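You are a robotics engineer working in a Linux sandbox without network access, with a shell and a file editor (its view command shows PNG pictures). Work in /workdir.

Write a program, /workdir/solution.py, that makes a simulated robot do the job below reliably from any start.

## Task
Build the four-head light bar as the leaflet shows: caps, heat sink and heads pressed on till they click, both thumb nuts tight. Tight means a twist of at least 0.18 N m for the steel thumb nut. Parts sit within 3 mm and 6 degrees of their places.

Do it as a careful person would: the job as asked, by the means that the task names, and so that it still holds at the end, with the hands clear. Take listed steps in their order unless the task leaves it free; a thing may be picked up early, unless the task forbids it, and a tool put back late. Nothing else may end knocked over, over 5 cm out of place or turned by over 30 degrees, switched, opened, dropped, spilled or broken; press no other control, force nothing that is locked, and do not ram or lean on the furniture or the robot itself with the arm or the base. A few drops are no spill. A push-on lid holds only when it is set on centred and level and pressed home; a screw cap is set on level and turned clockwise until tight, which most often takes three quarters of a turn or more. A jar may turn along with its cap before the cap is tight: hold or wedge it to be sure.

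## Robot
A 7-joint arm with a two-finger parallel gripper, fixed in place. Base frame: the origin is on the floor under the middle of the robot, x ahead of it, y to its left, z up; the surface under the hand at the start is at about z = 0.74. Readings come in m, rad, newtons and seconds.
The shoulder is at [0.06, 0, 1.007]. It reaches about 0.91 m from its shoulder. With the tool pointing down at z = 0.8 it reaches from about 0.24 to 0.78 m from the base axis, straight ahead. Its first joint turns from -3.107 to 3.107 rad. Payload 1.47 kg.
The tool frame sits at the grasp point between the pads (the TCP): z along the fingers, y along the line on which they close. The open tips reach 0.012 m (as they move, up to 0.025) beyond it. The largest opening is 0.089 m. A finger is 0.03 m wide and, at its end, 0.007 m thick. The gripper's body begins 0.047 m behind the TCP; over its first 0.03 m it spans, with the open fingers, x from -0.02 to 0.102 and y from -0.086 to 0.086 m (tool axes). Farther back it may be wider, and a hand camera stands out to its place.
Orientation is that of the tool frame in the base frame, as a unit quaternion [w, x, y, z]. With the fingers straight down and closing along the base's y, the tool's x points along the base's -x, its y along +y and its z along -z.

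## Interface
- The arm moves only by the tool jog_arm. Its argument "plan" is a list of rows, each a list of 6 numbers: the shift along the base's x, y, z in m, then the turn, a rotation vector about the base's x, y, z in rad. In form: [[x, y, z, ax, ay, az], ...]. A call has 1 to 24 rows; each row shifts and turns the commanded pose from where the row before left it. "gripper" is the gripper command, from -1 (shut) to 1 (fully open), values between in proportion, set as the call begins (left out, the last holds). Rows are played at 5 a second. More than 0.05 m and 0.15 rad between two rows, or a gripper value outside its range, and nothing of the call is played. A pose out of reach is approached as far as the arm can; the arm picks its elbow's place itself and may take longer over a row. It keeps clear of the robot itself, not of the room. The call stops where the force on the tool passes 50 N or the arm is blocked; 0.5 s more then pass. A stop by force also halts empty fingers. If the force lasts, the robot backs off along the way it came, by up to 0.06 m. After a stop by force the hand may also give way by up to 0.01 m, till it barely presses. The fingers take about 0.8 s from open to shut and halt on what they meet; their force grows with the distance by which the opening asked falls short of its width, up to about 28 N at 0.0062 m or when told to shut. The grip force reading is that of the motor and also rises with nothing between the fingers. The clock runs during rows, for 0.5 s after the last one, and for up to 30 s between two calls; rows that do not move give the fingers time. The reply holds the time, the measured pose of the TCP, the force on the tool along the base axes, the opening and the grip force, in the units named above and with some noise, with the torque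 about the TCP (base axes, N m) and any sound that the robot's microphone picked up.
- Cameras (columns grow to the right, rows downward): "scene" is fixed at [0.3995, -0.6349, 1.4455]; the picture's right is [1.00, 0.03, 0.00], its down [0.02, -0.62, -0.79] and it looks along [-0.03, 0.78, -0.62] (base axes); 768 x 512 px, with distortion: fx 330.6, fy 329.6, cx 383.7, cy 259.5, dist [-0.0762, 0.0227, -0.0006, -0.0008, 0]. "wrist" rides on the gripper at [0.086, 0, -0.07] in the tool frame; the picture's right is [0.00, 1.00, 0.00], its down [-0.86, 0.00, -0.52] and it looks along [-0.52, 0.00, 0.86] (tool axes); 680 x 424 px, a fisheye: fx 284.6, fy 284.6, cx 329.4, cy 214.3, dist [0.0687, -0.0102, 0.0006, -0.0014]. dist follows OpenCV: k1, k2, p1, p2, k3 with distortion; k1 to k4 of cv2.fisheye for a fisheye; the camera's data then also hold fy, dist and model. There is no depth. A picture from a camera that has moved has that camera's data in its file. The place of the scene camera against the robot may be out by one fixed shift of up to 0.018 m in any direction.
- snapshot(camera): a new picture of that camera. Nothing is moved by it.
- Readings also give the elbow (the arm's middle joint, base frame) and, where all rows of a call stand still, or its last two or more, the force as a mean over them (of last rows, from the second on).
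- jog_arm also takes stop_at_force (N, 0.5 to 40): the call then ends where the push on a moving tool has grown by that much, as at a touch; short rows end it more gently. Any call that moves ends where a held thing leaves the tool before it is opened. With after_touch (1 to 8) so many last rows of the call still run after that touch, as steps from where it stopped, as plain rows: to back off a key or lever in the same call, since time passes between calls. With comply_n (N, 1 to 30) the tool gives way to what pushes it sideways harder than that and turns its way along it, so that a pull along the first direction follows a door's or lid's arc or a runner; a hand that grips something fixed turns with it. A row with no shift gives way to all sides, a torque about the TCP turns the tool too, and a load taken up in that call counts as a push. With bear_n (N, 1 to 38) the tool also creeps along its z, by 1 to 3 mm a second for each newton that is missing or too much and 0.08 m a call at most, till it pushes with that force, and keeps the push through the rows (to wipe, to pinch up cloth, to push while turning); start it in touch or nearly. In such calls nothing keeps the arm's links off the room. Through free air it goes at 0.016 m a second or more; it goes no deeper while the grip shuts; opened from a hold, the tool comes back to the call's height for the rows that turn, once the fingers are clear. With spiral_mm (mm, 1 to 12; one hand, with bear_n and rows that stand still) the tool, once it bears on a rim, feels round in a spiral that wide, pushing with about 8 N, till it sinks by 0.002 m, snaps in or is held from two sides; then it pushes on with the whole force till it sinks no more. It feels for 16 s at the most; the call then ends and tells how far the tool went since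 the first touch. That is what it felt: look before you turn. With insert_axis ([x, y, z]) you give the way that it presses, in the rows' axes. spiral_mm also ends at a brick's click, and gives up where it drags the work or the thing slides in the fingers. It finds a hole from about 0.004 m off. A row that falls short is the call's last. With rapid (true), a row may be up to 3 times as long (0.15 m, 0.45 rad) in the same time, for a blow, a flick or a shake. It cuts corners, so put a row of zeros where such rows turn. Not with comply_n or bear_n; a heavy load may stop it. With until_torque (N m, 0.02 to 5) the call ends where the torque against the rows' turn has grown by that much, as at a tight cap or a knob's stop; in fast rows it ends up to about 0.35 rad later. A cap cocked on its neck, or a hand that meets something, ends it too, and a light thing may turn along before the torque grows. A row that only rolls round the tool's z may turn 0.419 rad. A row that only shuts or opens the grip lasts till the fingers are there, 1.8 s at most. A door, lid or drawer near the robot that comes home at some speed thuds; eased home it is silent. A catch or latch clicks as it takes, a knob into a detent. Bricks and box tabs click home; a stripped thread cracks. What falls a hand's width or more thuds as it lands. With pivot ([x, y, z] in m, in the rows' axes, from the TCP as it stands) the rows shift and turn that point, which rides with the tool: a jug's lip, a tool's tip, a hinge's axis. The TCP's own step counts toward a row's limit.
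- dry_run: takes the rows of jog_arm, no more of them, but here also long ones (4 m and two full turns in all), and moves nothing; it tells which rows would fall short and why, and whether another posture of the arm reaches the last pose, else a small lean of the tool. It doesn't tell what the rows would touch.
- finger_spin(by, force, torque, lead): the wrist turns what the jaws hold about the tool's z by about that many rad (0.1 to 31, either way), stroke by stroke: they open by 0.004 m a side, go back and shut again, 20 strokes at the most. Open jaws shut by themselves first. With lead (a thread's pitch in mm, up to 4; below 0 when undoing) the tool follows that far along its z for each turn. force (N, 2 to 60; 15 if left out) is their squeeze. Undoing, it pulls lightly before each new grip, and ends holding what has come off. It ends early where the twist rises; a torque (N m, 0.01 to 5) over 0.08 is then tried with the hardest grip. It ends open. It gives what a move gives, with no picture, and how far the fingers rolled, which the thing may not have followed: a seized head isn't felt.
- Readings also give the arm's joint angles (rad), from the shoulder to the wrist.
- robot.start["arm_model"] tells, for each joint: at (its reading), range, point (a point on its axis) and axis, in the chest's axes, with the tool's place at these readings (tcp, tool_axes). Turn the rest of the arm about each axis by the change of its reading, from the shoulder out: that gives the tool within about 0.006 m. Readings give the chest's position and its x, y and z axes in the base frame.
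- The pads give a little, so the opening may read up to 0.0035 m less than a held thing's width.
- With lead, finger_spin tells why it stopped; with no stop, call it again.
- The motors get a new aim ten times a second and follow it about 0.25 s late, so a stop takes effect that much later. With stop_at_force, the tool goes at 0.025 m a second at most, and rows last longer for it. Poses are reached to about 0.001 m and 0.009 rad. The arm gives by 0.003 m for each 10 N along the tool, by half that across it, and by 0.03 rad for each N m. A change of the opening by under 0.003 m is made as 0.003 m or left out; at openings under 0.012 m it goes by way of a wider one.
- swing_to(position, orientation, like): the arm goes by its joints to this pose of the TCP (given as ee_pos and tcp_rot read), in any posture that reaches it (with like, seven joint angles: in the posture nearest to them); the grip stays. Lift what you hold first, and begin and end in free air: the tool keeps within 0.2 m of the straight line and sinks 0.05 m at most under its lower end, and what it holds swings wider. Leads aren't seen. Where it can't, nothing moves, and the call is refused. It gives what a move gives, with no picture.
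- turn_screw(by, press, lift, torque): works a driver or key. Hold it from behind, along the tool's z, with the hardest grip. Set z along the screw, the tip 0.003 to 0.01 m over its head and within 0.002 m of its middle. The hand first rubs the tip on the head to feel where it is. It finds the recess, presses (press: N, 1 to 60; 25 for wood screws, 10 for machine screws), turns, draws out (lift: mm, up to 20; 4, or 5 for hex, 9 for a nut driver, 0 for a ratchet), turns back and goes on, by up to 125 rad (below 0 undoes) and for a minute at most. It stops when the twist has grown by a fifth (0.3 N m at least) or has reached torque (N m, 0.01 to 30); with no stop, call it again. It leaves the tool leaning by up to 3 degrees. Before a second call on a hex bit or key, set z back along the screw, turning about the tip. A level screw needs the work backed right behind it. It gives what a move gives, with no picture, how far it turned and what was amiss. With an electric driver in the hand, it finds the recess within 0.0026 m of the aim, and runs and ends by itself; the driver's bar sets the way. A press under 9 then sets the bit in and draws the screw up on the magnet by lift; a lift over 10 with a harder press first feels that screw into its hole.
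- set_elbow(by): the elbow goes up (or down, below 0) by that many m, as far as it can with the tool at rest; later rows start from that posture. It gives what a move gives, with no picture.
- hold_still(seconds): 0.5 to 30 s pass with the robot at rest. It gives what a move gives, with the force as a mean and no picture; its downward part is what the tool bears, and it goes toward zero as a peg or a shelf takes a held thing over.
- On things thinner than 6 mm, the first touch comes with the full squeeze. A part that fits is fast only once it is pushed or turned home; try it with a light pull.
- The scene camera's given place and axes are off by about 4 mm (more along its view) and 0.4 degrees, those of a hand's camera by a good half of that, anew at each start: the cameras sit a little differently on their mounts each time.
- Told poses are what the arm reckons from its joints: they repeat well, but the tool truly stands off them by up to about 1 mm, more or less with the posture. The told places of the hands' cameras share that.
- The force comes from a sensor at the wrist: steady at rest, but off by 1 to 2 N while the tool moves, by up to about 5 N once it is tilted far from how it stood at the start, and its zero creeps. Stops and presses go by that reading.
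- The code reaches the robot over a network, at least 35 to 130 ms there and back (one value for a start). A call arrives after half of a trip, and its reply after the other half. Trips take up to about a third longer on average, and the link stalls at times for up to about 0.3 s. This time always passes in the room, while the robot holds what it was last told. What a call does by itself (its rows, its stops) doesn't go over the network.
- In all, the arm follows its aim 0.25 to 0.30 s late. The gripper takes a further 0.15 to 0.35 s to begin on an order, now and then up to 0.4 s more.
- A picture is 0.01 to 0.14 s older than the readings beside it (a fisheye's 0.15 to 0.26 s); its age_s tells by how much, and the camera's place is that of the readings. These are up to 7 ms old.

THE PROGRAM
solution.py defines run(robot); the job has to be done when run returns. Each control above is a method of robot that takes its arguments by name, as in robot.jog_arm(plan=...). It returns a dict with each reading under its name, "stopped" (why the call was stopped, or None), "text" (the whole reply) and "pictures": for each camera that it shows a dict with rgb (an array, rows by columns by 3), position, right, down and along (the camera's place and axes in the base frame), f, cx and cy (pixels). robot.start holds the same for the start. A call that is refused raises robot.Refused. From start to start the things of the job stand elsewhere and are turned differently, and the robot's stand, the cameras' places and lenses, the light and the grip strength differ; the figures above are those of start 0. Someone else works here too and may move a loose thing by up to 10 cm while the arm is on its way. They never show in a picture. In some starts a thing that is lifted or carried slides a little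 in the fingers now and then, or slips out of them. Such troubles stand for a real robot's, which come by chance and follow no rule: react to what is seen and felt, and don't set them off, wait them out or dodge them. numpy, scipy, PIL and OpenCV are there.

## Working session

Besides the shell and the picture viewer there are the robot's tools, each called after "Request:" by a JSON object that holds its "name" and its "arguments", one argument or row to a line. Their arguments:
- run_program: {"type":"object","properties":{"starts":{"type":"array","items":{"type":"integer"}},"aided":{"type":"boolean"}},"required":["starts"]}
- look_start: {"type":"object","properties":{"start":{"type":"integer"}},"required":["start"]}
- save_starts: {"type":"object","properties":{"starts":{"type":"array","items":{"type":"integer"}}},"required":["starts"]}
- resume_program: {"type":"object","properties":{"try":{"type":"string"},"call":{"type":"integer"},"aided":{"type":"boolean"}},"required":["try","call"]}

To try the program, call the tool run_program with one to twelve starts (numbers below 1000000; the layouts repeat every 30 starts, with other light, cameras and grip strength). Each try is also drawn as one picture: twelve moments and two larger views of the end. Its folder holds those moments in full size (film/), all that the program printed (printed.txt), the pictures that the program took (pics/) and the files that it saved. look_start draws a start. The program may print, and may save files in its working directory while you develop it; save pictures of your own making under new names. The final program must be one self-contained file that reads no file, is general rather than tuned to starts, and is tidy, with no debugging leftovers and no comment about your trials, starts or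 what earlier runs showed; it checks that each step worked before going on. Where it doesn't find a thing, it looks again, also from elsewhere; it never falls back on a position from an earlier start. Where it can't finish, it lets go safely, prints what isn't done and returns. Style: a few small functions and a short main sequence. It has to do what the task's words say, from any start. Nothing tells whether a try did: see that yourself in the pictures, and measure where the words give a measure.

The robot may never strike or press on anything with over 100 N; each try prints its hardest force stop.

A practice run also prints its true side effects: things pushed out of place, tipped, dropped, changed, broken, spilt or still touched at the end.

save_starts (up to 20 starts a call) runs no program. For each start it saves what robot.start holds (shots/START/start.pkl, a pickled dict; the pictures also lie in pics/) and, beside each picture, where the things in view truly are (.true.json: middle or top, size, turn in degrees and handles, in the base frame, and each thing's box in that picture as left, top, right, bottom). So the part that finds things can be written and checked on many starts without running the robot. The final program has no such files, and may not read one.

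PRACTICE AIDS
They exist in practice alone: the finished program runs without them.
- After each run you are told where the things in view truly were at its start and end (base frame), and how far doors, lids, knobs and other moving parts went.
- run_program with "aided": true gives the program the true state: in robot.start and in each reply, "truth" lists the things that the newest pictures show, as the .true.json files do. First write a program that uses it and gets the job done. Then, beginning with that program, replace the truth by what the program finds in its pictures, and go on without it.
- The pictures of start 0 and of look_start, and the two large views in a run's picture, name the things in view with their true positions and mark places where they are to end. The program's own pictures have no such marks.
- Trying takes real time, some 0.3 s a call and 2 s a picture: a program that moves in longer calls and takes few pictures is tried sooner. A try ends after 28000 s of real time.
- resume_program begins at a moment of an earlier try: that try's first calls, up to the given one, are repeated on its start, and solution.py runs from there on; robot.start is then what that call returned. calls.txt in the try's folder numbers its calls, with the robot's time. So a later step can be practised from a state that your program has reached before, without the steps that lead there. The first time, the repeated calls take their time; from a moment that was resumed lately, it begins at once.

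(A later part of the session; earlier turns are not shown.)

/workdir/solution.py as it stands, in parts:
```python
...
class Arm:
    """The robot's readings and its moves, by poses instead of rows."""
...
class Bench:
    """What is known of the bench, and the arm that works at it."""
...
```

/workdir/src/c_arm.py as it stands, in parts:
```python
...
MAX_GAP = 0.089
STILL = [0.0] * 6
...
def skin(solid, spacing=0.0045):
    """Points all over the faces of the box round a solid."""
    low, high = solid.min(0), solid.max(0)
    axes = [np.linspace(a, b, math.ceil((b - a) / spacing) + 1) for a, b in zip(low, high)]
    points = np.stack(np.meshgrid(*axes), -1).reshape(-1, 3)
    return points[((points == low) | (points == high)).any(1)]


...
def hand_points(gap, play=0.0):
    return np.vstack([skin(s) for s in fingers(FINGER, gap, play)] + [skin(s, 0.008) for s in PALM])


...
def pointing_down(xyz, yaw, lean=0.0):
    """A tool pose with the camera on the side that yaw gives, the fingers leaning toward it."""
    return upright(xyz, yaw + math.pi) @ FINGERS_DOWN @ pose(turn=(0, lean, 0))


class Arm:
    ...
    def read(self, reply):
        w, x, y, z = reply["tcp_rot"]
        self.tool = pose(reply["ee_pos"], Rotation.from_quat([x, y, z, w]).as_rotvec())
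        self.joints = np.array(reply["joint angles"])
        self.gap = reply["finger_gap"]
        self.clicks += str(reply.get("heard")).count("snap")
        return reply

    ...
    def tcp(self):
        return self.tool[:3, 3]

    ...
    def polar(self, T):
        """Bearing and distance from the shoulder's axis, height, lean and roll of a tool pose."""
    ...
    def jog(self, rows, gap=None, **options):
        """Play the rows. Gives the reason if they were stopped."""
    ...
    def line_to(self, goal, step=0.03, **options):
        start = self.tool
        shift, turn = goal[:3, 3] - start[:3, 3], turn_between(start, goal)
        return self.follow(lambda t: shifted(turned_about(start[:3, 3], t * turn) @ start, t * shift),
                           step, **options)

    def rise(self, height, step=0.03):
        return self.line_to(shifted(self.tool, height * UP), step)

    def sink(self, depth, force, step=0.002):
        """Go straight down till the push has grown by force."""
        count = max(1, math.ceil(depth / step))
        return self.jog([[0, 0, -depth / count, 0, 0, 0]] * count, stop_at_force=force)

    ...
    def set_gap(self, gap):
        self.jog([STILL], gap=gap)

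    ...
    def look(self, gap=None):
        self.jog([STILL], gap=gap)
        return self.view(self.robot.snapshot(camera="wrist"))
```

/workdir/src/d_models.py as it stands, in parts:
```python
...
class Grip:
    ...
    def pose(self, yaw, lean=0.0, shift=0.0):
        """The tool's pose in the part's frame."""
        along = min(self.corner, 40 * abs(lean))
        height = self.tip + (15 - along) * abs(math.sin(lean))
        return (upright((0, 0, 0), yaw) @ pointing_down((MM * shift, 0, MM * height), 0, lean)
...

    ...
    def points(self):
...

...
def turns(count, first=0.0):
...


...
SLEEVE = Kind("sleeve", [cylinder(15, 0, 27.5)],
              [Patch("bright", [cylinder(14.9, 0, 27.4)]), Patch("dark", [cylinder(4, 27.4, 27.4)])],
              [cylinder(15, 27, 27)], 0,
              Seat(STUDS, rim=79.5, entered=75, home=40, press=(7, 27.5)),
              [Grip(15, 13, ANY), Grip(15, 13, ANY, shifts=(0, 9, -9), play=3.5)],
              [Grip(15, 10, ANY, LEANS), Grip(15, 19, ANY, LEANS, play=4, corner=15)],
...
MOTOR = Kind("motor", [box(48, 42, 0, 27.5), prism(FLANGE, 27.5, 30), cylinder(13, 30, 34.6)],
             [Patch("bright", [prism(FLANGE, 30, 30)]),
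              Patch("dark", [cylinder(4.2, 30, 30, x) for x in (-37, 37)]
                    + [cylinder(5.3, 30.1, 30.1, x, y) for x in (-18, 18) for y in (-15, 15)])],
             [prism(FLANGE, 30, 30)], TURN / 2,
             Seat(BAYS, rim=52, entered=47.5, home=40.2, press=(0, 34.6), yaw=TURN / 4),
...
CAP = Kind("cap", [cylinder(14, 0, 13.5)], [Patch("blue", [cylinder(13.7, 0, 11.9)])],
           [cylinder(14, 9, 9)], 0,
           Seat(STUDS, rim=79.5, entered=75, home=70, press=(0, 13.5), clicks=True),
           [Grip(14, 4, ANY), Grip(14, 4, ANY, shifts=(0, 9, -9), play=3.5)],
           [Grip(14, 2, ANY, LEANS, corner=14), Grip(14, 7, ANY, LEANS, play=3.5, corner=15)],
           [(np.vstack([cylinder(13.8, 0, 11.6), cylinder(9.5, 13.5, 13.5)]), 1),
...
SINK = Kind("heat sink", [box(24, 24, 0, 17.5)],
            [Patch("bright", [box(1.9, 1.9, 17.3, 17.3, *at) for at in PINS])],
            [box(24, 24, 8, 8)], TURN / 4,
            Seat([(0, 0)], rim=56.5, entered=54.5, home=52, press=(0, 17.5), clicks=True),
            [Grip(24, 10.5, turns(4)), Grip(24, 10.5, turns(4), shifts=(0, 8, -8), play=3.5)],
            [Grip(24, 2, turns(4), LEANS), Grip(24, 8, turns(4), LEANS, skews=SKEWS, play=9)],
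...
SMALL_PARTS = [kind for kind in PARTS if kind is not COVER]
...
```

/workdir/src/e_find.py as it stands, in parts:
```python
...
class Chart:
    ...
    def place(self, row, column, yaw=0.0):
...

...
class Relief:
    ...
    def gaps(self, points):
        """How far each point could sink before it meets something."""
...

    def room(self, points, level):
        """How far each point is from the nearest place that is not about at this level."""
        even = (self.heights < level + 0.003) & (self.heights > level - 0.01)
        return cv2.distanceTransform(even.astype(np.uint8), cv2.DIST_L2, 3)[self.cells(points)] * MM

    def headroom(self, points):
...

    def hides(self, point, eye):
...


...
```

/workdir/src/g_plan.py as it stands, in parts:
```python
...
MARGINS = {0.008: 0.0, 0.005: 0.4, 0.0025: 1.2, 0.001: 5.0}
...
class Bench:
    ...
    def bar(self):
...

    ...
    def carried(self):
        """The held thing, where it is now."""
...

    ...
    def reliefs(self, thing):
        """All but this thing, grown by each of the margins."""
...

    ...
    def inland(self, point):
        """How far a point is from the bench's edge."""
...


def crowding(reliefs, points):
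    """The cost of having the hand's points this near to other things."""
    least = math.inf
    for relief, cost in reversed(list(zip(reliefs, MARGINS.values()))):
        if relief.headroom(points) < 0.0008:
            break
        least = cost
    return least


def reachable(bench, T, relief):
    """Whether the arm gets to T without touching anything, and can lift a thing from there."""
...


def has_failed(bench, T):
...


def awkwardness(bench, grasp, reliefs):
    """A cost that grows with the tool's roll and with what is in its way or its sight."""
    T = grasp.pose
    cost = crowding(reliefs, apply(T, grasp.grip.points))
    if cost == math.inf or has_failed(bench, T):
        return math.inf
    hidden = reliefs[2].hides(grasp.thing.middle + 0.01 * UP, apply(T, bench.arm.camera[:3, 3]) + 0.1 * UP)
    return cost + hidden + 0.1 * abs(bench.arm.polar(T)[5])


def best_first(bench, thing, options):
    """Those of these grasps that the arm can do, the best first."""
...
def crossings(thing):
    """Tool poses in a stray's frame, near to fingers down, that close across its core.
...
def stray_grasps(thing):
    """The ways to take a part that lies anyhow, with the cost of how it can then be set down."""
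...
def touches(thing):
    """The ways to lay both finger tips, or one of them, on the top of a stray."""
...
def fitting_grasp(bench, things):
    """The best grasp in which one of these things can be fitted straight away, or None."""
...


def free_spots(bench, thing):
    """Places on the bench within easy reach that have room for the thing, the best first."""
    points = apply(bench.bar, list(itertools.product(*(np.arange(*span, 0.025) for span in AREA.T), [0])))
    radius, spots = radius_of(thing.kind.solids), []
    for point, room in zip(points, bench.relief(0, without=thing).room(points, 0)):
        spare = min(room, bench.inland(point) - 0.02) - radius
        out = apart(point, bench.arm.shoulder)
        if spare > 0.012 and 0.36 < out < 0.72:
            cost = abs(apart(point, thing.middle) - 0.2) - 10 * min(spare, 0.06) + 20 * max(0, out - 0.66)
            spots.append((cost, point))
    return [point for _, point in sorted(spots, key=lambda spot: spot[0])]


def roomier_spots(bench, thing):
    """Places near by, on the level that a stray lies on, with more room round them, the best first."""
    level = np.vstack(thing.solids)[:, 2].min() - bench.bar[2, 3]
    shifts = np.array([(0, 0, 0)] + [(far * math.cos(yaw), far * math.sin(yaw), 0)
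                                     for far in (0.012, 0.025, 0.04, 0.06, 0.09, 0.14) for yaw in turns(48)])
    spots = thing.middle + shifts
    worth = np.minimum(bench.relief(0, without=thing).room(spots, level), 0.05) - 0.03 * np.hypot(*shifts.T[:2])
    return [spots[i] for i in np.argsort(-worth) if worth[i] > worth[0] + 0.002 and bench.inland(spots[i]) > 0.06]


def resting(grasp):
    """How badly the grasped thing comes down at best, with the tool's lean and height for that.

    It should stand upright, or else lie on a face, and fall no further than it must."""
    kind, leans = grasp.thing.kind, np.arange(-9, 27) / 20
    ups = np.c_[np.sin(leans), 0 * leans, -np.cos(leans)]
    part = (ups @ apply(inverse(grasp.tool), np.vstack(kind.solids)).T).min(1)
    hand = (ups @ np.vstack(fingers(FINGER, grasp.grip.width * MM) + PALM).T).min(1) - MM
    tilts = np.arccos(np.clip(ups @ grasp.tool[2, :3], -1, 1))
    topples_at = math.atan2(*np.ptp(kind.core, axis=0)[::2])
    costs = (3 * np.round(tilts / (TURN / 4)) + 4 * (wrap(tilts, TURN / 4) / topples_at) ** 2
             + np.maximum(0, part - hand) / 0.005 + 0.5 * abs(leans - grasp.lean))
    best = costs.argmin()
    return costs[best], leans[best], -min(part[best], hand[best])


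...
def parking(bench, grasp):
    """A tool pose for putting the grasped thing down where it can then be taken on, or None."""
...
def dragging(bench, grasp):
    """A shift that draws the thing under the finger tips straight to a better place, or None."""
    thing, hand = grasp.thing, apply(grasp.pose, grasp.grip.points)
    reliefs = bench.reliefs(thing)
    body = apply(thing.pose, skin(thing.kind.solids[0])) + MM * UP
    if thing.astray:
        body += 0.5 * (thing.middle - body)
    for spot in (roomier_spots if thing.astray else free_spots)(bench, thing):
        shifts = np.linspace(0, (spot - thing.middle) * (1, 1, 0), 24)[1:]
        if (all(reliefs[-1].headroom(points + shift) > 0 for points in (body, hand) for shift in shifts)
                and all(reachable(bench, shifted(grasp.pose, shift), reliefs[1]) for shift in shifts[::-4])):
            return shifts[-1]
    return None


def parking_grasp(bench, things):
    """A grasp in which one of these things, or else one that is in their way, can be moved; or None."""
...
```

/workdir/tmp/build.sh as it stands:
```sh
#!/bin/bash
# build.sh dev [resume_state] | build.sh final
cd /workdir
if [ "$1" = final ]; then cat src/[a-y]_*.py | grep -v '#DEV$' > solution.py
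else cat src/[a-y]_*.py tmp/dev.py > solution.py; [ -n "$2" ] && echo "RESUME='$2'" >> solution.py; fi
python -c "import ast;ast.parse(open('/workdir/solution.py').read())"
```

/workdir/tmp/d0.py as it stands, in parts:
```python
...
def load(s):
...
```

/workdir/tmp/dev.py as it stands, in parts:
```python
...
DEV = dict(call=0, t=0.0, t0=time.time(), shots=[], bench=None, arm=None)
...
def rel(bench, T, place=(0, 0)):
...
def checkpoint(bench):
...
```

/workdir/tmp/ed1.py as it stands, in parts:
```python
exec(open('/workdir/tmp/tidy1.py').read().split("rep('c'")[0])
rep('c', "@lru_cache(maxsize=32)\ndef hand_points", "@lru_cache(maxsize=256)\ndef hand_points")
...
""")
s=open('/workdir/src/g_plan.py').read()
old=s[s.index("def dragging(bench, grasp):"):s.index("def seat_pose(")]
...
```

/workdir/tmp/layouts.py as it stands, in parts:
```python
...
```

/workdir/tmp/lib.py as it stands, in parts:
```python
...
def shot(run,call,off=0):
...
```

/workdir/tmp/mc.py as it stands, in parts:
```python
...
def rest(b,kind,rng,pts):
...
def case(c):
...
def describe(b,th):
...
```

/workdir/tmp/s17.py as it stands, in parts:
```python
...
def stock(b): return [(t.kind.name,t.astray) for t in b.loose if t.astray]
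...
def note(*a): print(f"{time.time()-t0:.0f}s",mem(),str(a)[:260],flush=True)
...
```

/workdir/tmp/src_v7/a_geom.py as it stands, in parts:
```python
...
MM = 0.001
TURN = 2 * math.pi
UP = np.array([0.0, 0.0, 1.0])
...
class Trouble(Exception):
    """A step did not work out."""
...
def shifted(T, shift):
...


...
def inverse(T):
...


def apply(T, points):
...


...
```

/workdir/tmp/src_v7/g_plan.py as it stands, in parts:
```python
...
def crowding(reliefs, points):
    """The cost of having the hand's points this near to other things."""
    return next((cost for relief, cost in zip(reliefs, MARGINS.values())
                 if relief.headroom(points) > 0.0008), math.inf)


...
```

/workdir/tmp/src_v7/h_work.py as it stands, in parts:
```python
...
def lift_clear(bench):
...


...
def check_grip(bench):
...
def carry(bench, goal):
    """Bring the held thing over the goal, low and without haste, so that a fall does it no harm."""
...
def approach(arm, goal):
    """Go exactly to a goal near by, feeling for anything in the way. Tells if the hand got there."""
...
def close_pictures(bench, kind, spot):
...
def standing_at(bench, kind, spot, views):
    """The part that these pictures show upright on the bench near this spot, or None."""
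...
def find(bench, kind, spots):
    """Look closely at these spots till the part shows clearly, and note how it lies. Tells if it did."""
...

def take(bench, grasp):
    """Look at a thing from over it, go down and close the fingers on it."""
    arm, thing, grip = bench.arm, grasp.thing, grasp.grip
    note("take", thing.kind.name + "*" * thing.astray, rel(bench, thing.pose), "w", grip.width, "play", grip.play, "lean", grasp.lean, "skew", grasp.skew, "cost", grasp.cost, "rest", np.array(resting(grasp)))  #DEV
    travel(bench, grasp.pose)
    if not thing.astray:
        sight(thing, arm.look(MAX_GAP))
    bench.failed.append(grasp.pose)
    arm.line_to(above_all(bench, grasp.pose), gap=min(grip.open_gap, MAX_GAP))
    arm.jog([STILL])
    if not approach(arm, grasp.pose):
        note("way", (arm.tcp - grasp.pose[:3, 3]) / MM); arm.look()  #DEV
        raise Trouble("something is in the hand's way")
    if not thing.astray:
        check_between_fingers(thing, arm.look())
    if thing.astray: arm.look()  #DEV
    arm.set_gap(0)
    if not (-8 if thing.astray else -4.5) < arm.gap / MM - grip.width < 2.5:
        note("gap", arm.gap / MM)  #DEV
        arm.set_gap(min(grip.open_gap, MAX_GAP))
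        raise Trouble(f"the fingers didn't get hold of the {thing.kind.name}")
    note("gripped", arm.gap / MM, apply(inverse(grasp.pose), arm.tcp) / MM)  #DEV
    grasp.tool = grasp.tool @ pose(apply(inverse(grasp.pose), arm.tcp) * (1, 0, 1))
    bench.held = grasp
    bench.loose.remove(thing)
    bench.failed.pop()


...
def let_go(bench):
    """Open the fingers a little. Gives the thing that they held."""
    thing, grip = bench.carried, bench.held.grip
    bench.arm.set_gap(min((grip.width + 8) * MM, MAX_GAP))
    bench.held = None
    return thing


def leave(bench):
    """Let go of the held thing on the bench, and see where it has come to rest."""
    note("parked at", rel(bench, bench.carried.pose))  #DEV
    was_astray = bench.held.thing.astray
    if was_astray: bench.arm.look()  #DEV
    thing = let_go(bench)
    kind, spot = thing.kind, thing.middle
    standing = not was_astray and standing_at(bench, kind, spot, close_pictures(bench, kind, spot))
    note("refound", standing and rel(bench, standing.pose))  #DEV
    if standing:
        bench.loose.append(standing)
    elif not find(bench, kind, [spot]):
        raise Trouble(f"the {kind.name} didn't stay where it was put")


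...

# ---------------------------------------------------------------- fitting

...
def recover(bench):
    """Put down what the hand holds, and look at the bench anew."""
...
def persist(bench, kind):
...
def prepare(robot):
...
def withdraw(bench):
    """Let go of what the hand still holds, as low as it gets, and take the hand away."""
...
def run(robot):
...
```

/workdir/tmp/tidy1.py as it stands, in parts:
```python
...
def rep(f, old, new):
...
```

```bash
cd /workdir; cat > tmp/ed2.py <<'E'
exec(open('/workdir/tmp/tidy1.py').read().split("rep('c'")[0])
rep('e', '''    def room(self, points, level):
        """How far each point is from the nearest place that is not about at this level."""
        even = (self.heights < level + 0.003) & (self.heights > level - 0.01)
''', '''    def room(self, points, low, high):
        """How far each point is from the nearest place whose height is not between these."""
        even = (low <= self.heights) & (self.heights <= high)
''')
rep('g', ".room(points, 0)):", ".room(points, 0, 0)):")
s=open('/workdir/src/g_plan.py').read()
old=s[s.index("def roomier_spots("):s.index("def resting(")]
rep('g', old, '''def roomier_spots(bench, thing):
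    """Places near a stray that have more room round them: the best on its own level first, then lower ones."""
    relief, level = bench.relief(0, without=thing), np.vstack(thing.solids)[:, 2].min() - bench.bar[2, 3]
    far, yaw = np.array([(0, 0), *itertools.product((0.012, 0.025, 0.04, 0.06, 0.09, 0.14), turns(48))]).T
    spots = thing.middle + np.c_[far * np.cos(yaw), far * np.sin(yaw), 0 * far]
    for step_down in (0.01, 0.05):
        worth = np.minimum(relief.room(spots, level - step_down, level + 0.003), 0.05) - 0.03 * far
        yield from (spots[i] for i in np.argsort(-worth)
                    if worth[i] > worth[0] + 0.002 and bench.inland(spots[i]) > 0.06)


''')
rep('g', """    T = grasp.pose
    cost = crowding(reliefs, apply(T, grasp.grip.points))
    if cost == math.inf or has_failed(bench, T):
        return math.inf
    hidden = reliefs[2].hides(grasp.thing.middle + 0.01 * UP, apply(T, bench.arm.camera[:3, 3]) + 0.1 * UP)
    return cost + hidden + 0.1 * abs(bench.arm.polar(T)[5])
""", """    T, points = grasp.pose, grasp.grip.points
    if any(reliefs[-1].headroom(apply(T, points[::stride])) < 0 for stride in (31, 1)) or has_failed(bench, T):
        return math.inf
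    hidden = reliefs[2].hides(grasp.thing.middle + 0.01 * UP, apply(T, bench.arm.camera[:3, 3]) + 0.1 * UP)
    return crowding(reliefs, apply(T, points)) + hidden + 0.1 * abs(bench.arm.polar(T)[5])
""")
rep('g', """    least = math.inf
    for relief, cost in reversed(list(zip(reliefs, MARGINS.values()))):
        if relief.headroom(points) < 0.0008:
            break
        least = cost
    return least
""", """    return next((cost for relief, cost in zip(reliefs, MARGINS.values())
                 if relief.headroom(points) > 0.0008), math.inf)
""")
E
python tmp/ed2.py; export OMP_NUM_THREADS=1 OPENBLAS_NUM_THREADS=1; cat > tmp/p2.py <<'E'
import sys; argv=sys.argv; sys.argv=['','']
exec(open('/workdir/tmp/mc.py').read())
cases=pickle.load(open('/workdir/tmp/cases.pkl','rb'))
import cProfile,pstats
b,th=case(cases[int(argv[1])]); print(len(hand_points(0.015,0.004)))
cProfile.run('g=parking_grasp(b,[th])','/tmp/prof'); pstats.Stats('/tmp/prof').sort_stats('cumtime').print_stats(22)
E
python tmp/p2.py 51 | cut -c1-140
```

```text
5102
Mon Dec 28 02:20:24 2026    /tmp/prof

         4863917 function calls (4748577 primitive calls) in 21.318 seconds

   Ordered by: cumulative time
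   List reduced from 246 to 22 due to restriction <22>

   ncalls  tottime  percall  cumtime  percall filename:lineno(function)
        1    0.000    0.000   21.321   21.321 {built-in method builtins.exec}
        1    0.000    0.000   21.321   21.321 <string>:1(<module>)
        1    0.043    0.043   21.321   21.321 /workdir/src/g_plan.py:282(parking_grasp)
        5    0.234    0.047   20.915    4.183 /workdir/src/g_plan.py:109(best_first)
    51960    0.328    0.000   12.925    0.000 /workdir/src/g_plan.py:100(awkwardness)
    53013    0.063    0.000    7.819    0.000 {built-in method builtins.any}
   104676    0.239    0.000    7.816    0.000 /workdir/src/g_plan.py:103(<genexpr>)
116587/1255    0.285    0.000    7.084    0.006 {built-in method builtins.sorted}
    54362    0.180    0.000    6.934    0.000 /workdir/src/g_plan.py:112(<genexpr>)
    53531    0.133    0.000    6.681    0.000 /workdir/src/e_find.py:120(headroom)
    51841    0.458    0.000    6.353    0.000 /workdir/src/g_plan.py:159(stray_grasps)
    53531    1.153    0.000    6.107    0.000 /workdir/src/e_find.py:111(gaps)
    53536    1.671    0.000    4.943    0.000 /workdir/src/e_find.py:107(cells)
     5760    0.911    0.000    4.437    0.001 /workdir/src/g_plan.py:220(resting)
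    51992    0.545    0.000    4.344    0.000 /workdir/src/g_plan.py:18(pose)
   131796    0.817    0.000    3.567    0.000 /workdir/src/a_geom.py:26(pose)
    53476    0.495    0.000    3.289    0.000 /workdir/src/a_geom.py:42(turned_about)
   173919    2.652    0.000    2.700    0.000 /workdir/src/a_geom.py:50(apply)
   131796    1.550    0.000    1.550    0.000 {Rodrigues}
     5782    0.150    0.000    1.532    0.000 /workdir/src/c_arm.py:18(fingers)
```

```bash
cd /workdir; export OMP_NUM_THREADS=1 OPENBLAS_NUM_THREADS=1; nohup python tmp/mc4.py sleeve cap 'heat sink' 'thumb nut' board motor > tmp/mc4.out 2>&1 &
sleep 1; cat tmp/exp_rec.py
```

```text
# ================================================================ recovery practice
MODE = [None]
def tip_on_bench(bench, rng, lean):
    arm = bench.arm
    spots = [p for p in free_spots(bench, bench.held.thing) if apart(p, arm.shoulder) > 0.52 and bench.inland(p) > 0.09 and abs(apply(inverse(bench.bar), p)[0]) > 0.36]
    spot = spots[0]
    bearing = arm.polar(pose(spot))[0] + rng.uniform(-0.3, 0.3)
    lift_clear(bench); arm.rise(0.05)
    high = max(arm.tcp[2], BENCH_Z + 0.2)
    arm.swing_to(pointing_down((*spot[:2], high), bearing, 0.3))
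    arm.line_to(pointing_down((*spot[:2], high), bearing, lean))
    arm.line_to(pointing_down((*spot[:2], BENCH_Z + 0.03 + 0.045 * lean), bearing, lean), stop_at_force=8)
    arm.set_gap(MAX_GAP); arm.jog([STILL] * 3)
    arm.line_to(pointing_down((*spot[:2], high + 0.03), bearing, lean))
    arm.line_to(pointing_down((*spot[:2], high), bearing, 0.3))
    arm.line_to(arm.from_polar(bearing / 2, 0.5, high))
_insert = insert
def insert(bench, place):
    mode, MODE[0] = MODE[0], None
    if not mode: return _insert(bench, place)
    arm, kind, rng = bench.arm, bench.held.thing.kind, DEV['rng']
    note('DROP', kind.name, mode)
    wide = min(MAX_GAP, (bench.held.grip.width + 10) * MM)
    if mode == 'tip':
        tip_on_bench(bench, rng, 1.4)
    elif mode == 'seat':
        goal = seat_pose(bench.bar, bench.held, place, kind.seat.rim + 20) @ bench.held.tool
        carry(bench, goal); approach(arm, shifted(goal, -rng.uniform(0.005, 0.018) * UP))
        arm.set_gap(wide); arm.rise(0.04)
    else:
        at = np.array(place, float) + (rng.uniform(-30, 30), rng.uniform(-28, 28) if place[1] == 0 else -np.sign(place[1]) * rng.uniform(-12, 20))
        carry(bench, seat_pose(bench.bar, bench.held, at, kind.seat.rim + 20) @ bench.held.tool)
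        a = rng.uniform(0, TURN)
        arm.jog([[0.008 * math.cos(a), 0.008 * math.sin(a), 0, 0, 0, 0]] * 3, gap=wide); arm.rise(0.04)
    arm.set_gap(0)
    check_grip(bench)
def _run(robot):
    n = int(os.getcwd().split('start')[-1].split('/')[0]) if 'start' in os.getcwd() else int(abs(robot.start['ee_pos'][0]) * 1e4)
    rng = DEV['rng'] = np.random.default_rng(n); note('seed', n, os.getcwd())
    bench = prepare(robot); checkpoint(bench)
    pick = lambda *m: m[rng.integers(len(m))]
    jobs = [[(SLEEVE, 'bar'), (SLEEVE, 'tip'), (SLEEVE, pick('seat', 'bar')), (MOTOR, pick('bar', 'tip'))],
            [(MOTOR, None), (MOTOR, None), (CAP, 'bar'), (CAP, pick('seat', 'tip')), (BOARD, pick('bar', 'seat')), (SINK, pick('bar', 'seat', 'tip'))],
            [(COVER, pick('bar', 'seat')), (NUT, pick('bar', 'seat', 'tip')), (HEAD, 'bar'), (HEAD, pick('seat', 'tip'))]][n % 3]
    for kind, mode in jobs:
        MODE[0] = mode
        try: persist(bench, kind)
        except Trouble as t: note('GAVE UP', t); break
        checkpoint(bench)
    withdraw(bench)
```

```bash
cd /workdir; cat > tmp/ed3.py <<'E'
exec(open('/workdir/tmp/tidy1.py').read().split("rep('c'")[0])
rep('h', '''def take(bench, grasp):
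    """Look at a thing from over it, go down and close the fingers on it."""
''', '''def reach_for(bench, grasp):
    """Look at a thing from over it, and bring the fingers down to it."""
''')
rep('h', '''"cost", grasp.cost, "rest", np.array(resting(grasp)))  #DEV''', '''"cost", grasp.cost, "rest", np.array(resting(grasp)), "slack", grip.slack, "DRAG" * grip.drags)  #DEV''')
rep('h', '''    if thing.astray: arm.look()  #DEV
    arm.set_gap(0)
    if not (-8 if thing.astray else -4.5) < arm.gap / MM - grip.width < 2.5:
''', '''    if thing.astray: arm.look()  #DEV


def take(bench, grasp):
    """Close the fingers on a thing, and check that they hold it."""
    arm, thing, grip = bench.arm, grasp.thing, grasp.grip
    reach_for(bench, grasp)
    arm.set_gap(0)
    if not (-8 if thing.astray else -4.5) < arm.gap / MM - grip.width < 2.5 + grip.slack:
''')
rep('h', "min((grip.width + 8) * MM, MAX_GAP)", "min((grip.width + grip.slack + 8) * MM, MAX_GAP)")
s=open('/workdir/src/h_work.py').read()
old=s[s.index("def leave(bench):"):s.index("# ---------------------------------------------------------------- fitting")]
rep('h', old, '''def find_again(bench, thing, spots):
    """See where a thing that was moved has come to rest. The first of the spots is the likeliest."""
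    kind, spot = thing.kind, spots[0]
    standing = not thing.astray and standing_at(bench, kind, spot, close_pictures(bench, kind, spot))
    note("refound", standing and rel(bench, standing.pose))  #DEV
    if standing:
        bench.loose.append(standing)
    elif not find(bench, kind, spots):
        raise Trouble(f"the {kind.name} didn't stay where it was put")


def put_down(bench):
    """Set the held thing down on a free part of the bench, or else where it came from."""
    arm, grasp = bench.arm, bench.held
    goal = parking(bench, grasp)
    goal = grasp.pose if goal is None else goal
    note("park", rel(bench, goal @ inverse(grasp.tool)), arm.polar(goal))  #DEV
    carry(bench, goal)
    approach(arm, shifted(goal, 0.008 * UP))
    arm.sink(arm.tcp[2] - goal[2, 3] + 0.006, 4)
    check_grip(bench)
    note("parked at", rel(bench, bench.carried.pose))  #DEV
    if grasp.thing.astray: arm.look()  #DEV
    find_again(bench, grasp.thing, [let_go(bench).middle])


def drag(bench, grasp):
    """Bear lightly on a thing with the finger tips and draw it to a better place. It may roll and lag."""
    arm, thing, shift = bench.arm, grasp.thing, dragging(bench, grasp)
    reach_for(bench, grasp)
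    arm.sink(0.008, 3, step=0.001)
    arm.rise(-0.0016)
    note("drag", bench.bar[:3, :3].T @ shift / MM, (arm.tcp - grasp.pose[:3, 3]) / MM); arm.look()  #DEV
    arm.line_to(shifted(arm.tool, shift), 0.005, stop_at_force=15)
    arm.look()  #DEV
    arm.rise(0.006)
    bench.loose.remove(thing)
    find_again(bench, thing, [thing.middle + share * shift for share in (1, 0.5, 0)])


def move(bench, grasp):
    if grasp.grip.drags:
        drag(bench, grasp)
    else:
        take(bench, grasp)
        put_down(bench)


def fetch(bench, kind):
    """Take a part of this kind so that it can be fitted, after moving strays and what hinders.

    One that no usual grip gets at is handled as a stray."""
    for _ in range(10):
        things = [thing for thing in bench.loose if thing.kind is kind]
        standing = [thing for thing in things if not thing.astray]
        if not things:
            raise Trouble(f"no {kind.name} is to be seen")
        grasp = parking_grasp(bench, [t for t in bench.loose if t.astray and t.kind in SMALL_PARTS])
        if not grasp:
            grasp = fitting_grasp(bench, things)
            if grasp:
                return take(bench, grasp)
            grasp = parking_grasp(bench, standing)
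        if grasp:
            move(bench, grasp)
        elif standing:
            standing[0].astray = True
        else:
            break
    bench.failed.clear()
    raise Trouble(f"the hand can't get at the {kind.name}")


''')
rep('g', "thing, hand = grasp.thing, apply(grasp.pose, grasp.grip.points)\n", "thing, hand = grasp.thing, apply(grasp.pose, grasp.grip.points) - 0.002 * UP\n")
E
python tmp/ed3.py; cat > tmp/exp_hard.py <<'E'

# ================================================================ practice: parts left at hard places
def hard_spot(kind, rng):
    r = kind.size / MM * 0.3
    zone = ['gap', 'gap', 'gap', 'strip', 'wall', 'block', 'block', 'plate'][rng.integers(8)]
    s = rng.choice((-1, 1))
    return zone, dict(gap=(rng.uniform(-170, -40), rng.uniform(-76, -62)), strip=(rng.uniform(-175, -35), rng.uniform(-114, -96)),
                wall=(rng.uniform(0, 230), -53 - r), block=(s * rng.uniform(170, 186 - r / 2), rng.uniform(-28, 28)),
                plate=(s * rng.choice((68, 140)), rng.uniform(-30, 30)))[zone]
def misplace(bench, rng):
    arm, grasp = bench.arm, bench.held; kind = grasp.thing.kind
    relief = bench.relief(0.002); bare = bench.relief(0)
    part = apply(inverse(grasp.tool), np.vstack([skin(s) for s in kind.solids]))
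    body = np.vstack([hand_points(grasp.grip.width * MM, 0.004), part]); mid = apply(inverse(grasp.tool), kind.middle)
    zone, at = hard_spot(kind, rng); spot = apply(bench.bar, MM * np.array([*at, 0]))
    tip = rng.random() < (0.9 if kind is SLEEVE else 0.55); found = []
    for _ in range(150):
        T = pointing_down((0, 0, 0), rng.uniform(0, TURN), rng.uniform(0.85, 1.1) if tip else 0)
        T = shifted(T, spot - apply(T, mid)); T = shifted(T, (0.002 - relief.headroom(apply(T, body))) * UP)
        if abs(arm.polar(T)[5]) < 2.2 and reachable(bench, T, relief): found.append((bare.headroom(apply(T, part)) + rng.uniform(0, 0.01), T))
    if not found: return misplace(bench, rng)
    fall, T = min(found, key=lambda f: f[0])
    note('DROP', kind.name, zone, np.array(at), 'tip', tip, 'fall', fall / MM)
    carry(bench, T); approach(arm, T); thing = let_go(bench); arm.jog([STILL] * 3)
    lift_clear(bench)
    spot = thing.middle - 0.02 * UP
    return find(bench, kind, [spot])
def _run(robot):
    n = int(abs(robot.start['joint angles'][0]) * 1e3) + int(robot.start['pictures']['wrist']['rgb'].sum())
    rng = np.random.default_rng(n); note('seed', n)
    bench = prepare(robot); checkpoint(bench)
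    which = n % 5
    jobs = [[SLEEVE] * 5, [SLEEVE] * 5, [CAP] * 5, [CAP] * 3 + [SINK] * 2, [SINK] * 3 + [CAP] * 2][which]
    if which > 1: persist(bench, MOTOR); persist(bench, MOTOR)
    ok = True
    for i, kind in enumerate(jobs + jobs[-1:]):
        for attempt in range(4):
            try:
                if attempt or not ok: recover(bench)
                fetch(bench, kind); note('FETCHED', stock(bench).count('*'), 'strays left')
                if i < len(jobs): ok = misplace(bench, rng)
                break
            except Trouble as t: note('TROUBLE', t)
        else:
            note('GAVE UP'); break
        if DEV['t'] > 1100 and i < len(jobs) - 1: jobs = jobs[:i + 1]
        if i >= len(jobs): break
    withdraw(bench)
E
sort -n tmp/mc4.out
```

```text
2 sleeve [-104, 67, 8] tilt90 ax-72 d0.60 grasp w15.0 p12.5 sl9 sk-0.4 l0 c14.1 16
4 sleeve [-12, 89, 8] tilt90 ax-34 d0.57 grasp w27.5 p10.0 sl4 sk0.4 l0 c7.7 7
5 sleeve [156, -26, 47] tilt90 ax161 d0.55 grasp w27.5 p2.0 sl0 sk0.0 l0 c9.0 8
13 sleeve [174, 72, 8] tilt90 ax101 d0.55 grasp w15.0 p8.0 sl0 sk0.0 l0 c9.7 8
17 sleeve [-174, -14, 48] tilt90 ax-58 d0.53 drag w45 [ 15. -20.] l0 c2.0 11
28 sleeve [203, 63, 8] tilt90 ax-2 d0.67 NONE 12
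33 sleeve [34, 77, 8] tilt90 ax-58 d0.62 grasp w15.0 p14.5 sl13 sk-0.6 l0 c7.8 6
36 sleeve [-51, 73, 8] tilt90 ax-24 d0.61 grasp w27.5 p10.0 sl4 sk0.4 l0 c7.9 7
42 sleeve [-38, 65, 8] tilt90 ax169 d0.44 NONE 12
44 sleeve [-131, -71, 8] tilt90 ax-27 d0.44 grasp w27.5 p10.0 sl4 sk0.6 l0.15 c10.1 11
49 sleeve [41, -71, 7] tilt90 ax143 d0.46 grasp w15.0 p2.0 sl0 sk0.0 l0 c8.3 8
```

```bash
cd /workdir; for i in $(seq 56); do pgrep -f mc4.py >/dev/null || break; sleep 10; done; sort -n tmp/mc4.out | tail -n +12
```

```text
49 sleeve [41, -71, 7] tilt90 ax143 d0.46 grasp w15.0 p2.0 sl0 sk0.0 l0 c8.3 8
50 sleeve [173, -24, 48] tilt90 ax1 d0.39 drag w70 [-10.  -7.] l0 c1.6 14
51 sleeve [-109, -72, 8] tilt90 ax160 d0.36 drag w0 [-90.   0.] l0 c0.7 13
57 sleeve [-14, 68, 8] tilt90 ax73 d0.55 grasp w15.0 p13.0 sl10 sk0.4 l0 c7.0 6
67 sleeve [-179, -15, 48] tilt90 ax94 d0.49 drag w70 [  6. -10.] l0.3 c3.1 13
68 sleeve [171, 26, 48] tilt90 ax-172 d0.53 drag w25 [-24.  32.] l0 c1.4 12
69 sleeve [5, 63, 14] tilt0 ax164 d0.57 NONE 9
73 sleeve [-110, -67, 8] tilt90 ax34 d0.48 grasp w27.5 p10.0 sl4 sk-0.6 l0.15 c9.3 7
75 sleeve [-173, 16, 47] tilt90 ax66 d0.66 drag w70 [ 3. 12.] l0 c1.6 12
86 sleeve [-177, 6, 47] tilt90 ax72 d0.55 drag w45 [ 6. 24.] l-0.15 c3.3 12
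88 sleeve [115, 61, 14] tilt0 ax-66 d0.65 NONE 9
91 sleeve [204, 70, 7] tilt90 ax-147 d0.57 grasp w27.5 p10.0 sl4 sk-0.6 l0 c8.3 6
102 sleeve [48, 65, 7] tilt90 ax163 d0.44 NONE 10
111 sleeve [-162, -26, 48] tilt90 ax180 d0.40 grasp w15.0 p15.5 sl15 sk-0.8 l0 c10.2 9
112 sleeve [171, 63, 14] tilt0 ax-152 d0.54 NONE 9
114 sleeve [-179, -42, 47] tilt90 ax82 d0.45 grasp w15.0 p15.5 sl15 sk0.8 l0 c9.3 8
116 sleeve [190, 82, 7] tilt90 ax50 d0.59 grasp w27.5 p9.0 sl2 sk-0.8 l0 c8.4 5
117 sleeve [-178, -2, 47] tilt90 ax-76 d0.55 drag w45 [  6. -24.] l-0.3 c7.5 11
119 sleeve [119, 74, 8] tilt90 ax23 d0.60 grasp w27.5 p10.0 sl4 sk-0.4 l0 c7.9 5
122 sleeve [-164, -71, 8] tilt90 ax22 d0.51 grasp w27.5 p10.0 sl4 sk-0.4 l-0.15 c9.1 7
124 sleeve [143, 92, 8] tilt90 ax-34 d0.57 grasp w27.5 p10.0 sl4 sk0.6 l0 c8.0 6
127 sleeve [-137, -69, 7] tilt90 ax-49 d0.43 grasp w15.0 p15.5 sl15 sk-0.8 l0 c8.4 6
129 sleeve [-136, 71, 8] tilt90 ax178 d0.64 NONE 10
132 sleeve [152, 36, 47] tilt90 ax31 d0.44 grasp w27.5 p2.0 sl0 sk0.0 l0 c7.9 7
135 sleeve [-112, 71, 14] tilt0 ax98 d0.67 NONE 10
137 sleeve [-125, -70, 8] tilt90 ax-134 d0.47 grasp w15.0 p15.5 sl15 sk0.8 l0.9 c10.8 10
138 sleeve [126, -18, 48] tilt90 ax87 d0.55 grasp w27.5 p10.0 sl4 sk0.6 l0 c7.8 7
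145 sleeve [-116, 68, 8] tilt90 ax47 d0.63 grasp w15.0 p15.5 sl15 sk0.8 l0 c7.0 6
152 cap [-94, 64, 7] tilt0 ax10 d0.59 NONE 11
155 cap [155, -24, 47] tilt0 ax-114 d0.55 grasp w14.0 p2.0 sl0 sk0.0 l0 c5.2 10
159 cap [-135, 8, 48] tilt91 ax-82 d0.59 drag w70 [-3. 12.] l-0.15 c7.2 16
164 cap [-70, 26, 47] tilt180 ax-132 d0.52 drag w70 [10.  6.] l0 c1.5 11
165 cap [158, -64, 7] tilt0 ax33 d0.46 grasp w14.0 p8.0 sl0 sk0.0 l-0.3 c7.9 10
167 cap [-181, -10, 47] tilt1 ax62 d0.54 drag w70 [ 10. -23.] l0.3 c7.5 11
172 cap [-152, -133, 7] tilt90 ax-124 d0.46 grasp w14.0 p2.0 sl0 sk0.0 l0 c6.9 7
176 cap [-133, -133, 7] tilt90 ax-22 d0.40 grasp w13.5 p10.0 sl4 sk0.4 l0 c8.4 9
178 cap [202, 63, 7] tilt0 ax163 d0.67 NONE 11
182 cap [25, -63, 7] tilt90 ax130 d0.43 grasp w13.5 p11.0 sl6 sk0.8 l0 c8.8 7
188 cap [-132, 37, 47] tilt90 ax37 d0.56 grasp w13.5 p2.0 sl0 sk0.0 l0 c11.3 14
192 cap [-31, 65, 7] tilt90 ax124 d0.44 NONE 15
194 cap [-130, -62, 7] tilt90 ax-69 d0.45 drag w0 [-135.  -36.] l0 c1.2 12
195 cap [19, 60, 7] tilt90 ax-82 d0.61 NONE 13
197 cap [143, -60, 7] tilt90 ax-7 d0.54 grasp w13.5 p8.0 sl0 sk0.0 l0 c9.6 9
200 cap [174, -14, 47] tilt90 ax127 d0.40 drag w45 [ -2. -12.] l0 c2.0 13
211 cap [136, 18, 47] tilt90 ax-114 d0.50 drag w45 [ 6. 10.] l0.15 c2.5 14
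212 cap [131, 59, 7] tilt0 ax124 d0.53 NONE 10
217 cap [-180, -25, 47] tilt0 ax133 d0.48 drag w70 [10. -6.] l0 c1.9 10
218 cap [174, 18, 47] tilt90 ax36 d0.53 drag w70 [-5. 11.] l0 c1.9 12
219 cap [13, 66, 7] tilt90 ax-98 d0.57 NONE 12
225 cap [-173, 16, 47] tilt90 ax66 d0.66 drag w70 [ 3. 12.] l0 c1.6 13
226 cap [245, 22, 7] tilt90 ax108 d0.49 grasp w13.5 p9.5 sl3 sk-0.2 l-0.15 c9.6 10
238 cap [115, 60, 7] tilt90 ax-176 d0.65 NONE 12
239 cap [135, 33, 47] tilt0 ax3 d0.56 grasp w14.0 p2.0 sl0 sk0.0 l-0.15 c5.6 9
241 cap [206, 62, 7] tilt1 ax-109 d0.56 grasp w14.0 p8.0 sl0 sk0.0 l0 c6.4 9
251 cap [-70, 46, 47] tilt90 ax-164 d0.63 grasp w14.0 p2.0 sl0 sk0.0 l1.0 c13.8 15
252 cap [46, 61, 7] tilt0 ax-82 d0.44 NONE 12
261 cap [-165, -24, 47] tilt90 ax6 d0.40 drag w0 [  7. -10.] l0 c0.9 14
262 cap [170, 63, 7] tilt90 ax-87 d0.54 NONE 13
264 cap [-179, -41, 47] tilt90 ax-100 d0.45 drag w70 [8. 8.] l0 c1.4 13
265 cap [64, -21, 47] tilt180 ax74 d0.50 drag w45 [-60.   0.] l0 c1.6 13
267 cap [-178, 6, 47] tilt90 ax170 d0.56 NONE 20
272 motor [-125, 65, 67] tilt47 ax124 d0.61 drag w0 [-24. -32.] l0 c0.0 1
303 motor [32, 74, 42] tilt44 ax88 d0.62 drag w0 [40.  5.] l0 c0.0 1
335 board [165, 71, 25] tilt90 ax95 d0.65 grasp w12.3 p2.0 sl0 sk0.0 l0 c11.7 11
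336 board [25, -89, 6] tilt0 ax-167 d0.44 drag w0 [ 10. -23.] l0 c4.0 3
337 board [50, 69, 26] tilt108 ax90 d0.57 NONE 8
340 board [228, -98, 6] tilt180 ax-179 d0.38 grasp w50.0 p16.0 sl16 sk-0.2 l0 c9.2 3
341 board [-162, -48, 60] tilt37 ax-167 d0.60 drag w0 [-23. -55.] l0 c0.0 1
345 board [84, 70, 58] tilt8 ax-91 d0.61 drag w0 [-78. -45.] l0 c4.0 2
346 board [14, -89, 16] tilt25 ax-74 d0.34 drag w0 [ 15. -20.] l-0.3 c4.4 10
348 board [-32, 73, 24] tilt53 ax91 d0.58 NONE 6
349 board [-44, 86, 6] tilt0 ax125 d0.61 NONE 9
353 board [131, 21, 74] tilt38 ax-0 d0.50 drag w0 [11.  5.] l0 c0.0 4
354 board [-87, -67, 26] tilt75 ax-93 d0.43 drag w0 [129. -54.] l0 c0.4 3
355 board [-170, -150, 6] tilt0 ax2 d0.46 drag w0 [-60.   0.] l0 c4.0 3
357 board [92, -96, 6] tilt0 ax102 d0.38 drag w0 [-8. -8.] l0.15 c4.2 3
368 board [15, -80, 7] tilt179 ax119 d0.41 drag w0 [ 15. -37.] l0 c0.0 6
369 board [4, -12, 46] tilt0 ax-165 d0.50 drag w0 [-3. 25.] l0 c4.1 3
372 heat sink [-119, -75, 9] tilt180 ax-56 d0.48 grasp w24.0 p11.5 sl7 sk-0.4 l0 c9.7 6
375 heat sink [155, 68, 12] tilt90 ax109 d0.64 grasp w24.0 p10.5 sl5 sk-0.4 l0 c6.0 3
377 heat sink [50, 67, 12] tilt89 ax107 d0.57 NONE 23
381 heat sink [-173, -32, 52] tilt90 ax163 d0.62 grasp w24.0 p4.5 sl5 sk-0.4 l0.15 c15.5 25
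383 heat sink [184, 75, 9] tilt180 ax-123 d0.55 grasp w24.0 p10.0 sl4 sk-0.2 l0 c10.2 9
388 heat sink [-51, 33, 49] tilt0 ax97 d0.54 drag w0 [-10.  23.] l0 c0.0 25
390 heat sink [-148, -33, 52] tilt90 ax-135 d0.37 grasp w24.0 p2.0 sl0 sk0.0 l0 c9.5 15
391 heat sink [136, 7, 57] tilt86 ax-1 d0.52 drag w25 [ 6. 24.] l0.15 c2.8 30
398 heat sink [172, 64, 14] tilt95 ax82 d0.66 NONE 27
400 heat sink [-130, -46, 49] tilt0 ax33 d0.55 grasp w24.0 p12.5 sl9 sk0.6 l0 c5.5 8
402 heat sink [-161, -32, 49] tilt0 ax130 d0.54 drag w0 [ 23. -55.] l0 c0.1 26
403 heat sink [-41, -32, 49] tilt0 ax142 d0.55 grasp w24.0 p8.5 sl9 sk-0.6 l0 c7.6 20
405 heat sink [-72, -36, 49] tilt180 ax165 d0.57 grasp w24.0 p2.0 sl0 sk0.0 l-0.3 c9.5 8
406 heat sink [-149, -69, 9] tilt180 ax-82 d0.50 grasp w24.0 p11.5 sl7 sk0.4 l0 c10.1 8
410 heat sink [140, 26, 52] tilt90 ax177 d0.50 grasp w17.5 p7.5 sl11 sk-0.6 l0 c11.6 22
415 heat sink [43, -27, 52] tilt90 ax-81 d0.52 drag w0 [10. -6.] l0 c0.5 27
417 heat sink [141, 73, 9] tilt0 ax-138 d0.66 grasp w24.0 p12.5 sl9 sk0.6 l0 c4.8 5
418 heat sink [-54, -30, 52] tilt90 ax-93 d0.47 grasp w24.0 p2.0 sl0 sk0.0 l-0.45 c7.4 7
422 heat sink [66, -23, 52] tilt90 ax-47 d0.46 grasp w17.5 p4.0 sl4 sk0.2 l0 c15.0 26
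428 heat sink [-95, 70, 9] tilt0 ax163 d0.65 grasp w24.0 p12.5 sl9 sk-0.6 l0 c5.9 9
436 thumb nut [-85, -70, 7] tilt0 ax-58 d0.48 NONE 22
472 thumb nut [-35, 72, 13] tilt90 ax133 d0.45 grasp w26.5 p9.5 sl3 sk-0.8 l-0.15 c6.2 9
```

```bash
cd /workdir; export OMP_NUM_THREADS=1 OPENBLAS_NUM_THREADS=1; cat > tmp/p3.py <<'E'
import sys; argv=sys.argv; sys.argv=['','']
exec(open('/workdir/tmp/mc.py').read())
cases=pickle.load(open('/workdir/tmp/cases.pkl','rb'))
b,th=case(cases[436]); rl=b.reliefs(th)
gs=list(stray_grasps(th)); print(len(gs))
hr=np.array([rl[-1].headroom(apply(g.pose,g.grip.points[::3])) for g in gs])
for i in np.argsort(-hr)[:8]:
    g=gs[i]; P=apply(g.pose,g.grip.points); k=rl[-1].gaps(P).argmin()
    print(round(hr[i]/MM,1),g.grip.width,g.grip.play,g.lean,np.round(apply(inverse(b.bar),P[k])/MM,1),np.round(g.grip.points[k]/MM),reachable(b,g.pose,rl[1]))
ts=list(itertools.islice(best_first(b,th,touches(th)),5)); print(len(ts),[np.round(apply(inverse(b.bar),s)/MM) for s in roomier_spots(b,th)][:10])
print([ (t.kind.name,np.round(apply(inverse(b.bar),t.middle)/MM)) for t in b.loose])
E
python tmp/p3.py
```

```text
26592
5.0 26.5 8.0 0.9 [-57.6 -55.5  22.2] [11. 29. 25.] True
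5.0 26.5 4.0 0.9 [-61.6 -55.8  22.2] [11. 25. 25.] True
5.0 26.5 2.0 0.9 [-63.6 -56.   22.2] [11. 23. 25.] True
4.9 26.5 2.0 -0.15 [-60.8 -88.3   5.2] [ 15. -23.  25.] True
4.9 26.5 4.0 -0.15 [-58.8 -88.1   5.2] [ 15. -25.  25.] True
4.9 26.5 8.0 -0.15 [-54.9 -87.8   5.2] [ 15. -29.  25.] True
4.9 26.5 2.0 -0.15 [-102.9  -57.3    9.8] [-15.  20.  25.] True
3.5 26.5 4.0 1.0 [-61.5 -57.1  23.3] [11. 25. 25.] False
5 [array([  36., -140.,    7.]), array([  44., -123.,    7.]), array([  50., -106.,    7.]), array([-220., -106.,    7.]), array([-224.,  -88.,    7.]), array([ 54., -88.,   7.]), array([-215., -123.,    7.]), array([-207., -140.,    7.]), array([  2., -93.,   7.]), array([  4., -82.,   7.])]
[('peg strip', array([-105., -105.,    7.])), ('leaflet', array([-84., 391., 132.])), ('thumb nut', array([-85., -70.,   7.]))]
```

```bash
cd /workdir; export OMP_NUM_THREADS=1 OPENBLAS_NUM_THREADS=1; sed -i 's/points\[::3\]/points/' tmp/p3.py; cat >> tmp/p3.py <<'E'
for g in itertools.islice(best_first(b,th,gs),6): print(g.cost,g.lean,g.grip.play,resting(g),parking(b,g) is not None)
print(len(free_spots(b,th)))
for T,w,c in list(crossings(th))[:3]: print(np.round(T[:3,3]/MM,1),w,c)
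E
python tmp/p3.py
```

```text
26592
-1.0 26.5 2.0 -0.15 [-60.8 -88.3   5.2] [ 15. -23.  25.] True
-1.0 26.5 4.0 -0.15 [-58.8 -88.1   5.2] [ 15. -25.  25.] True
-1.0 26.5 8.0 -0.15 [-54.9 -87.8   5.2] [ 15. -29.  25.] True
-1.9 26.5 2.0 -0.15 [-60.3 -94.2   4.3] [ 15. -23.  25.] True
-1.9 26.5 4.0 -0.15 [-58.3 -94.1   4.3] [ 15. -25.  25.] True
-1.9 26.5 8.0 -0.15 [-54.4 -93.7   4.3] [ 15. -29.  25.] True
-1.9 26.5 2.0 -0.15 [-67.5 -99.8   4.3] [ 15. -23.  25.] True
-1.9 26.5 4.0 -0.15 [ -65.5 -100.2    4.3] [ 15. -25.  25.] True
5 [array([  36., -140.,    7.]), array([  44., -123.,    7.]), array([  50., -106.,    7.]), array([-220., -106.,    7.]), array([-224.,  -88.,    7.]), array([ 54., -88.,   7.]), array([-215., -123.,    7.]), array([-207., -140.,    7.]), array([  2., -93.,   7.]), array([  4., -82.,   7.])]
[('peg strip', array([-105., -105.,    7.])), ('leaflet', array([-84., 391., 132.])), ('thumb nut', array([-85., -70.,   7.]))]
368
[-0.   0.   7.3] 0.0265 0.005470279206842284
[-0.   0.  10.3] 0.0265 0.41363354451296475
[-0.   0.   7.3] 0.026500000000000003 0.004827538715899418
```

```bash
cd /workdir; bash tmp/build.sh dev; cat tmp/exp_hard.py >> solution.py; python -c "import ast;ast.parse(open('/workdir/solution.py').read())"; export OMP_NUM_THREADS=1 OPENBLAS_NUM_THREADS=1; cat > tmp/p4.py <<'E'
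import sys; argv=sys.argv; sys.argv=['','']
exec(open('/workdir/tmp/mc.py').read())
def one(a):
    run,call,name=a
    v=shot(run,call); arm=Arm(types.SimpleNamespace(start=pickle.load(open(f"/workdir/runs/{run}/start.pkl",'rb'))))
    b=Bench(arm,v.fitted,v.loose,outline=v.s['state']['outline']); th=[t for t in b.loose if t.kind.name==name]
    g=fitting_grasp(b,[t for t in th if not t.astray]) or parking_grasp(b,th)
    return run,[describe(b,t) for t in th],g and (g.thing.kind.name,g.grip,g.lean,g.skew,g.cost)
with Pool(2) as p:
    for r in p.map(one,[('024_start251',380,'sleeve'),('024_start254',290,'sleeve'),('024_start256',370,'cap')]): print(str(r)[:420])
E
python tmp/p4.py
```

```text
('024_start251', ['sleeve [-51, -72, 6] tilt90 ax64 d0.52'], ('sleeve', Grip(width=15.0, tip=0, yaws=(0,), leans=(0,), shifts=(0,), skews=(0,), play=9.0, corner=12, slack=10, drags=False), 1.0, np.float64(0.4), np.float64(12.195486888704881)))
('024_start254', ['sleeve [-143, -106, 14] tilt89 ax150 d0.42'], ('sleeve', Grip(width=15.0, tip=0, yaws=(0,), leans=(0,), shifts=(0,), skews=(0,), play=8.0, corner=12, slack=0, drags=False), 0.45, 0.0, np.float64(5.624302646916702)))
('024_start256', ['cap [-154, -111, 13] tilt0 ax104 d0.37'], ('cap', Grip(width=14, tip=4, yaws=(0.0, 0.2617993877991494, 0.5235987755982988, 0.7853981633974483, 1.0471975511965976, 1.3089969389957472, 1.5707963267948966, 1.832595714594046, 2.0943951023931953, 2.356194490192345, 2.6179938779914944, 2.8797932657906435, 3.141592653589793, 3.4033920413889427, 3.665191429188092, 3.926990816987241, 4.1887902047863905, 4.4
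```

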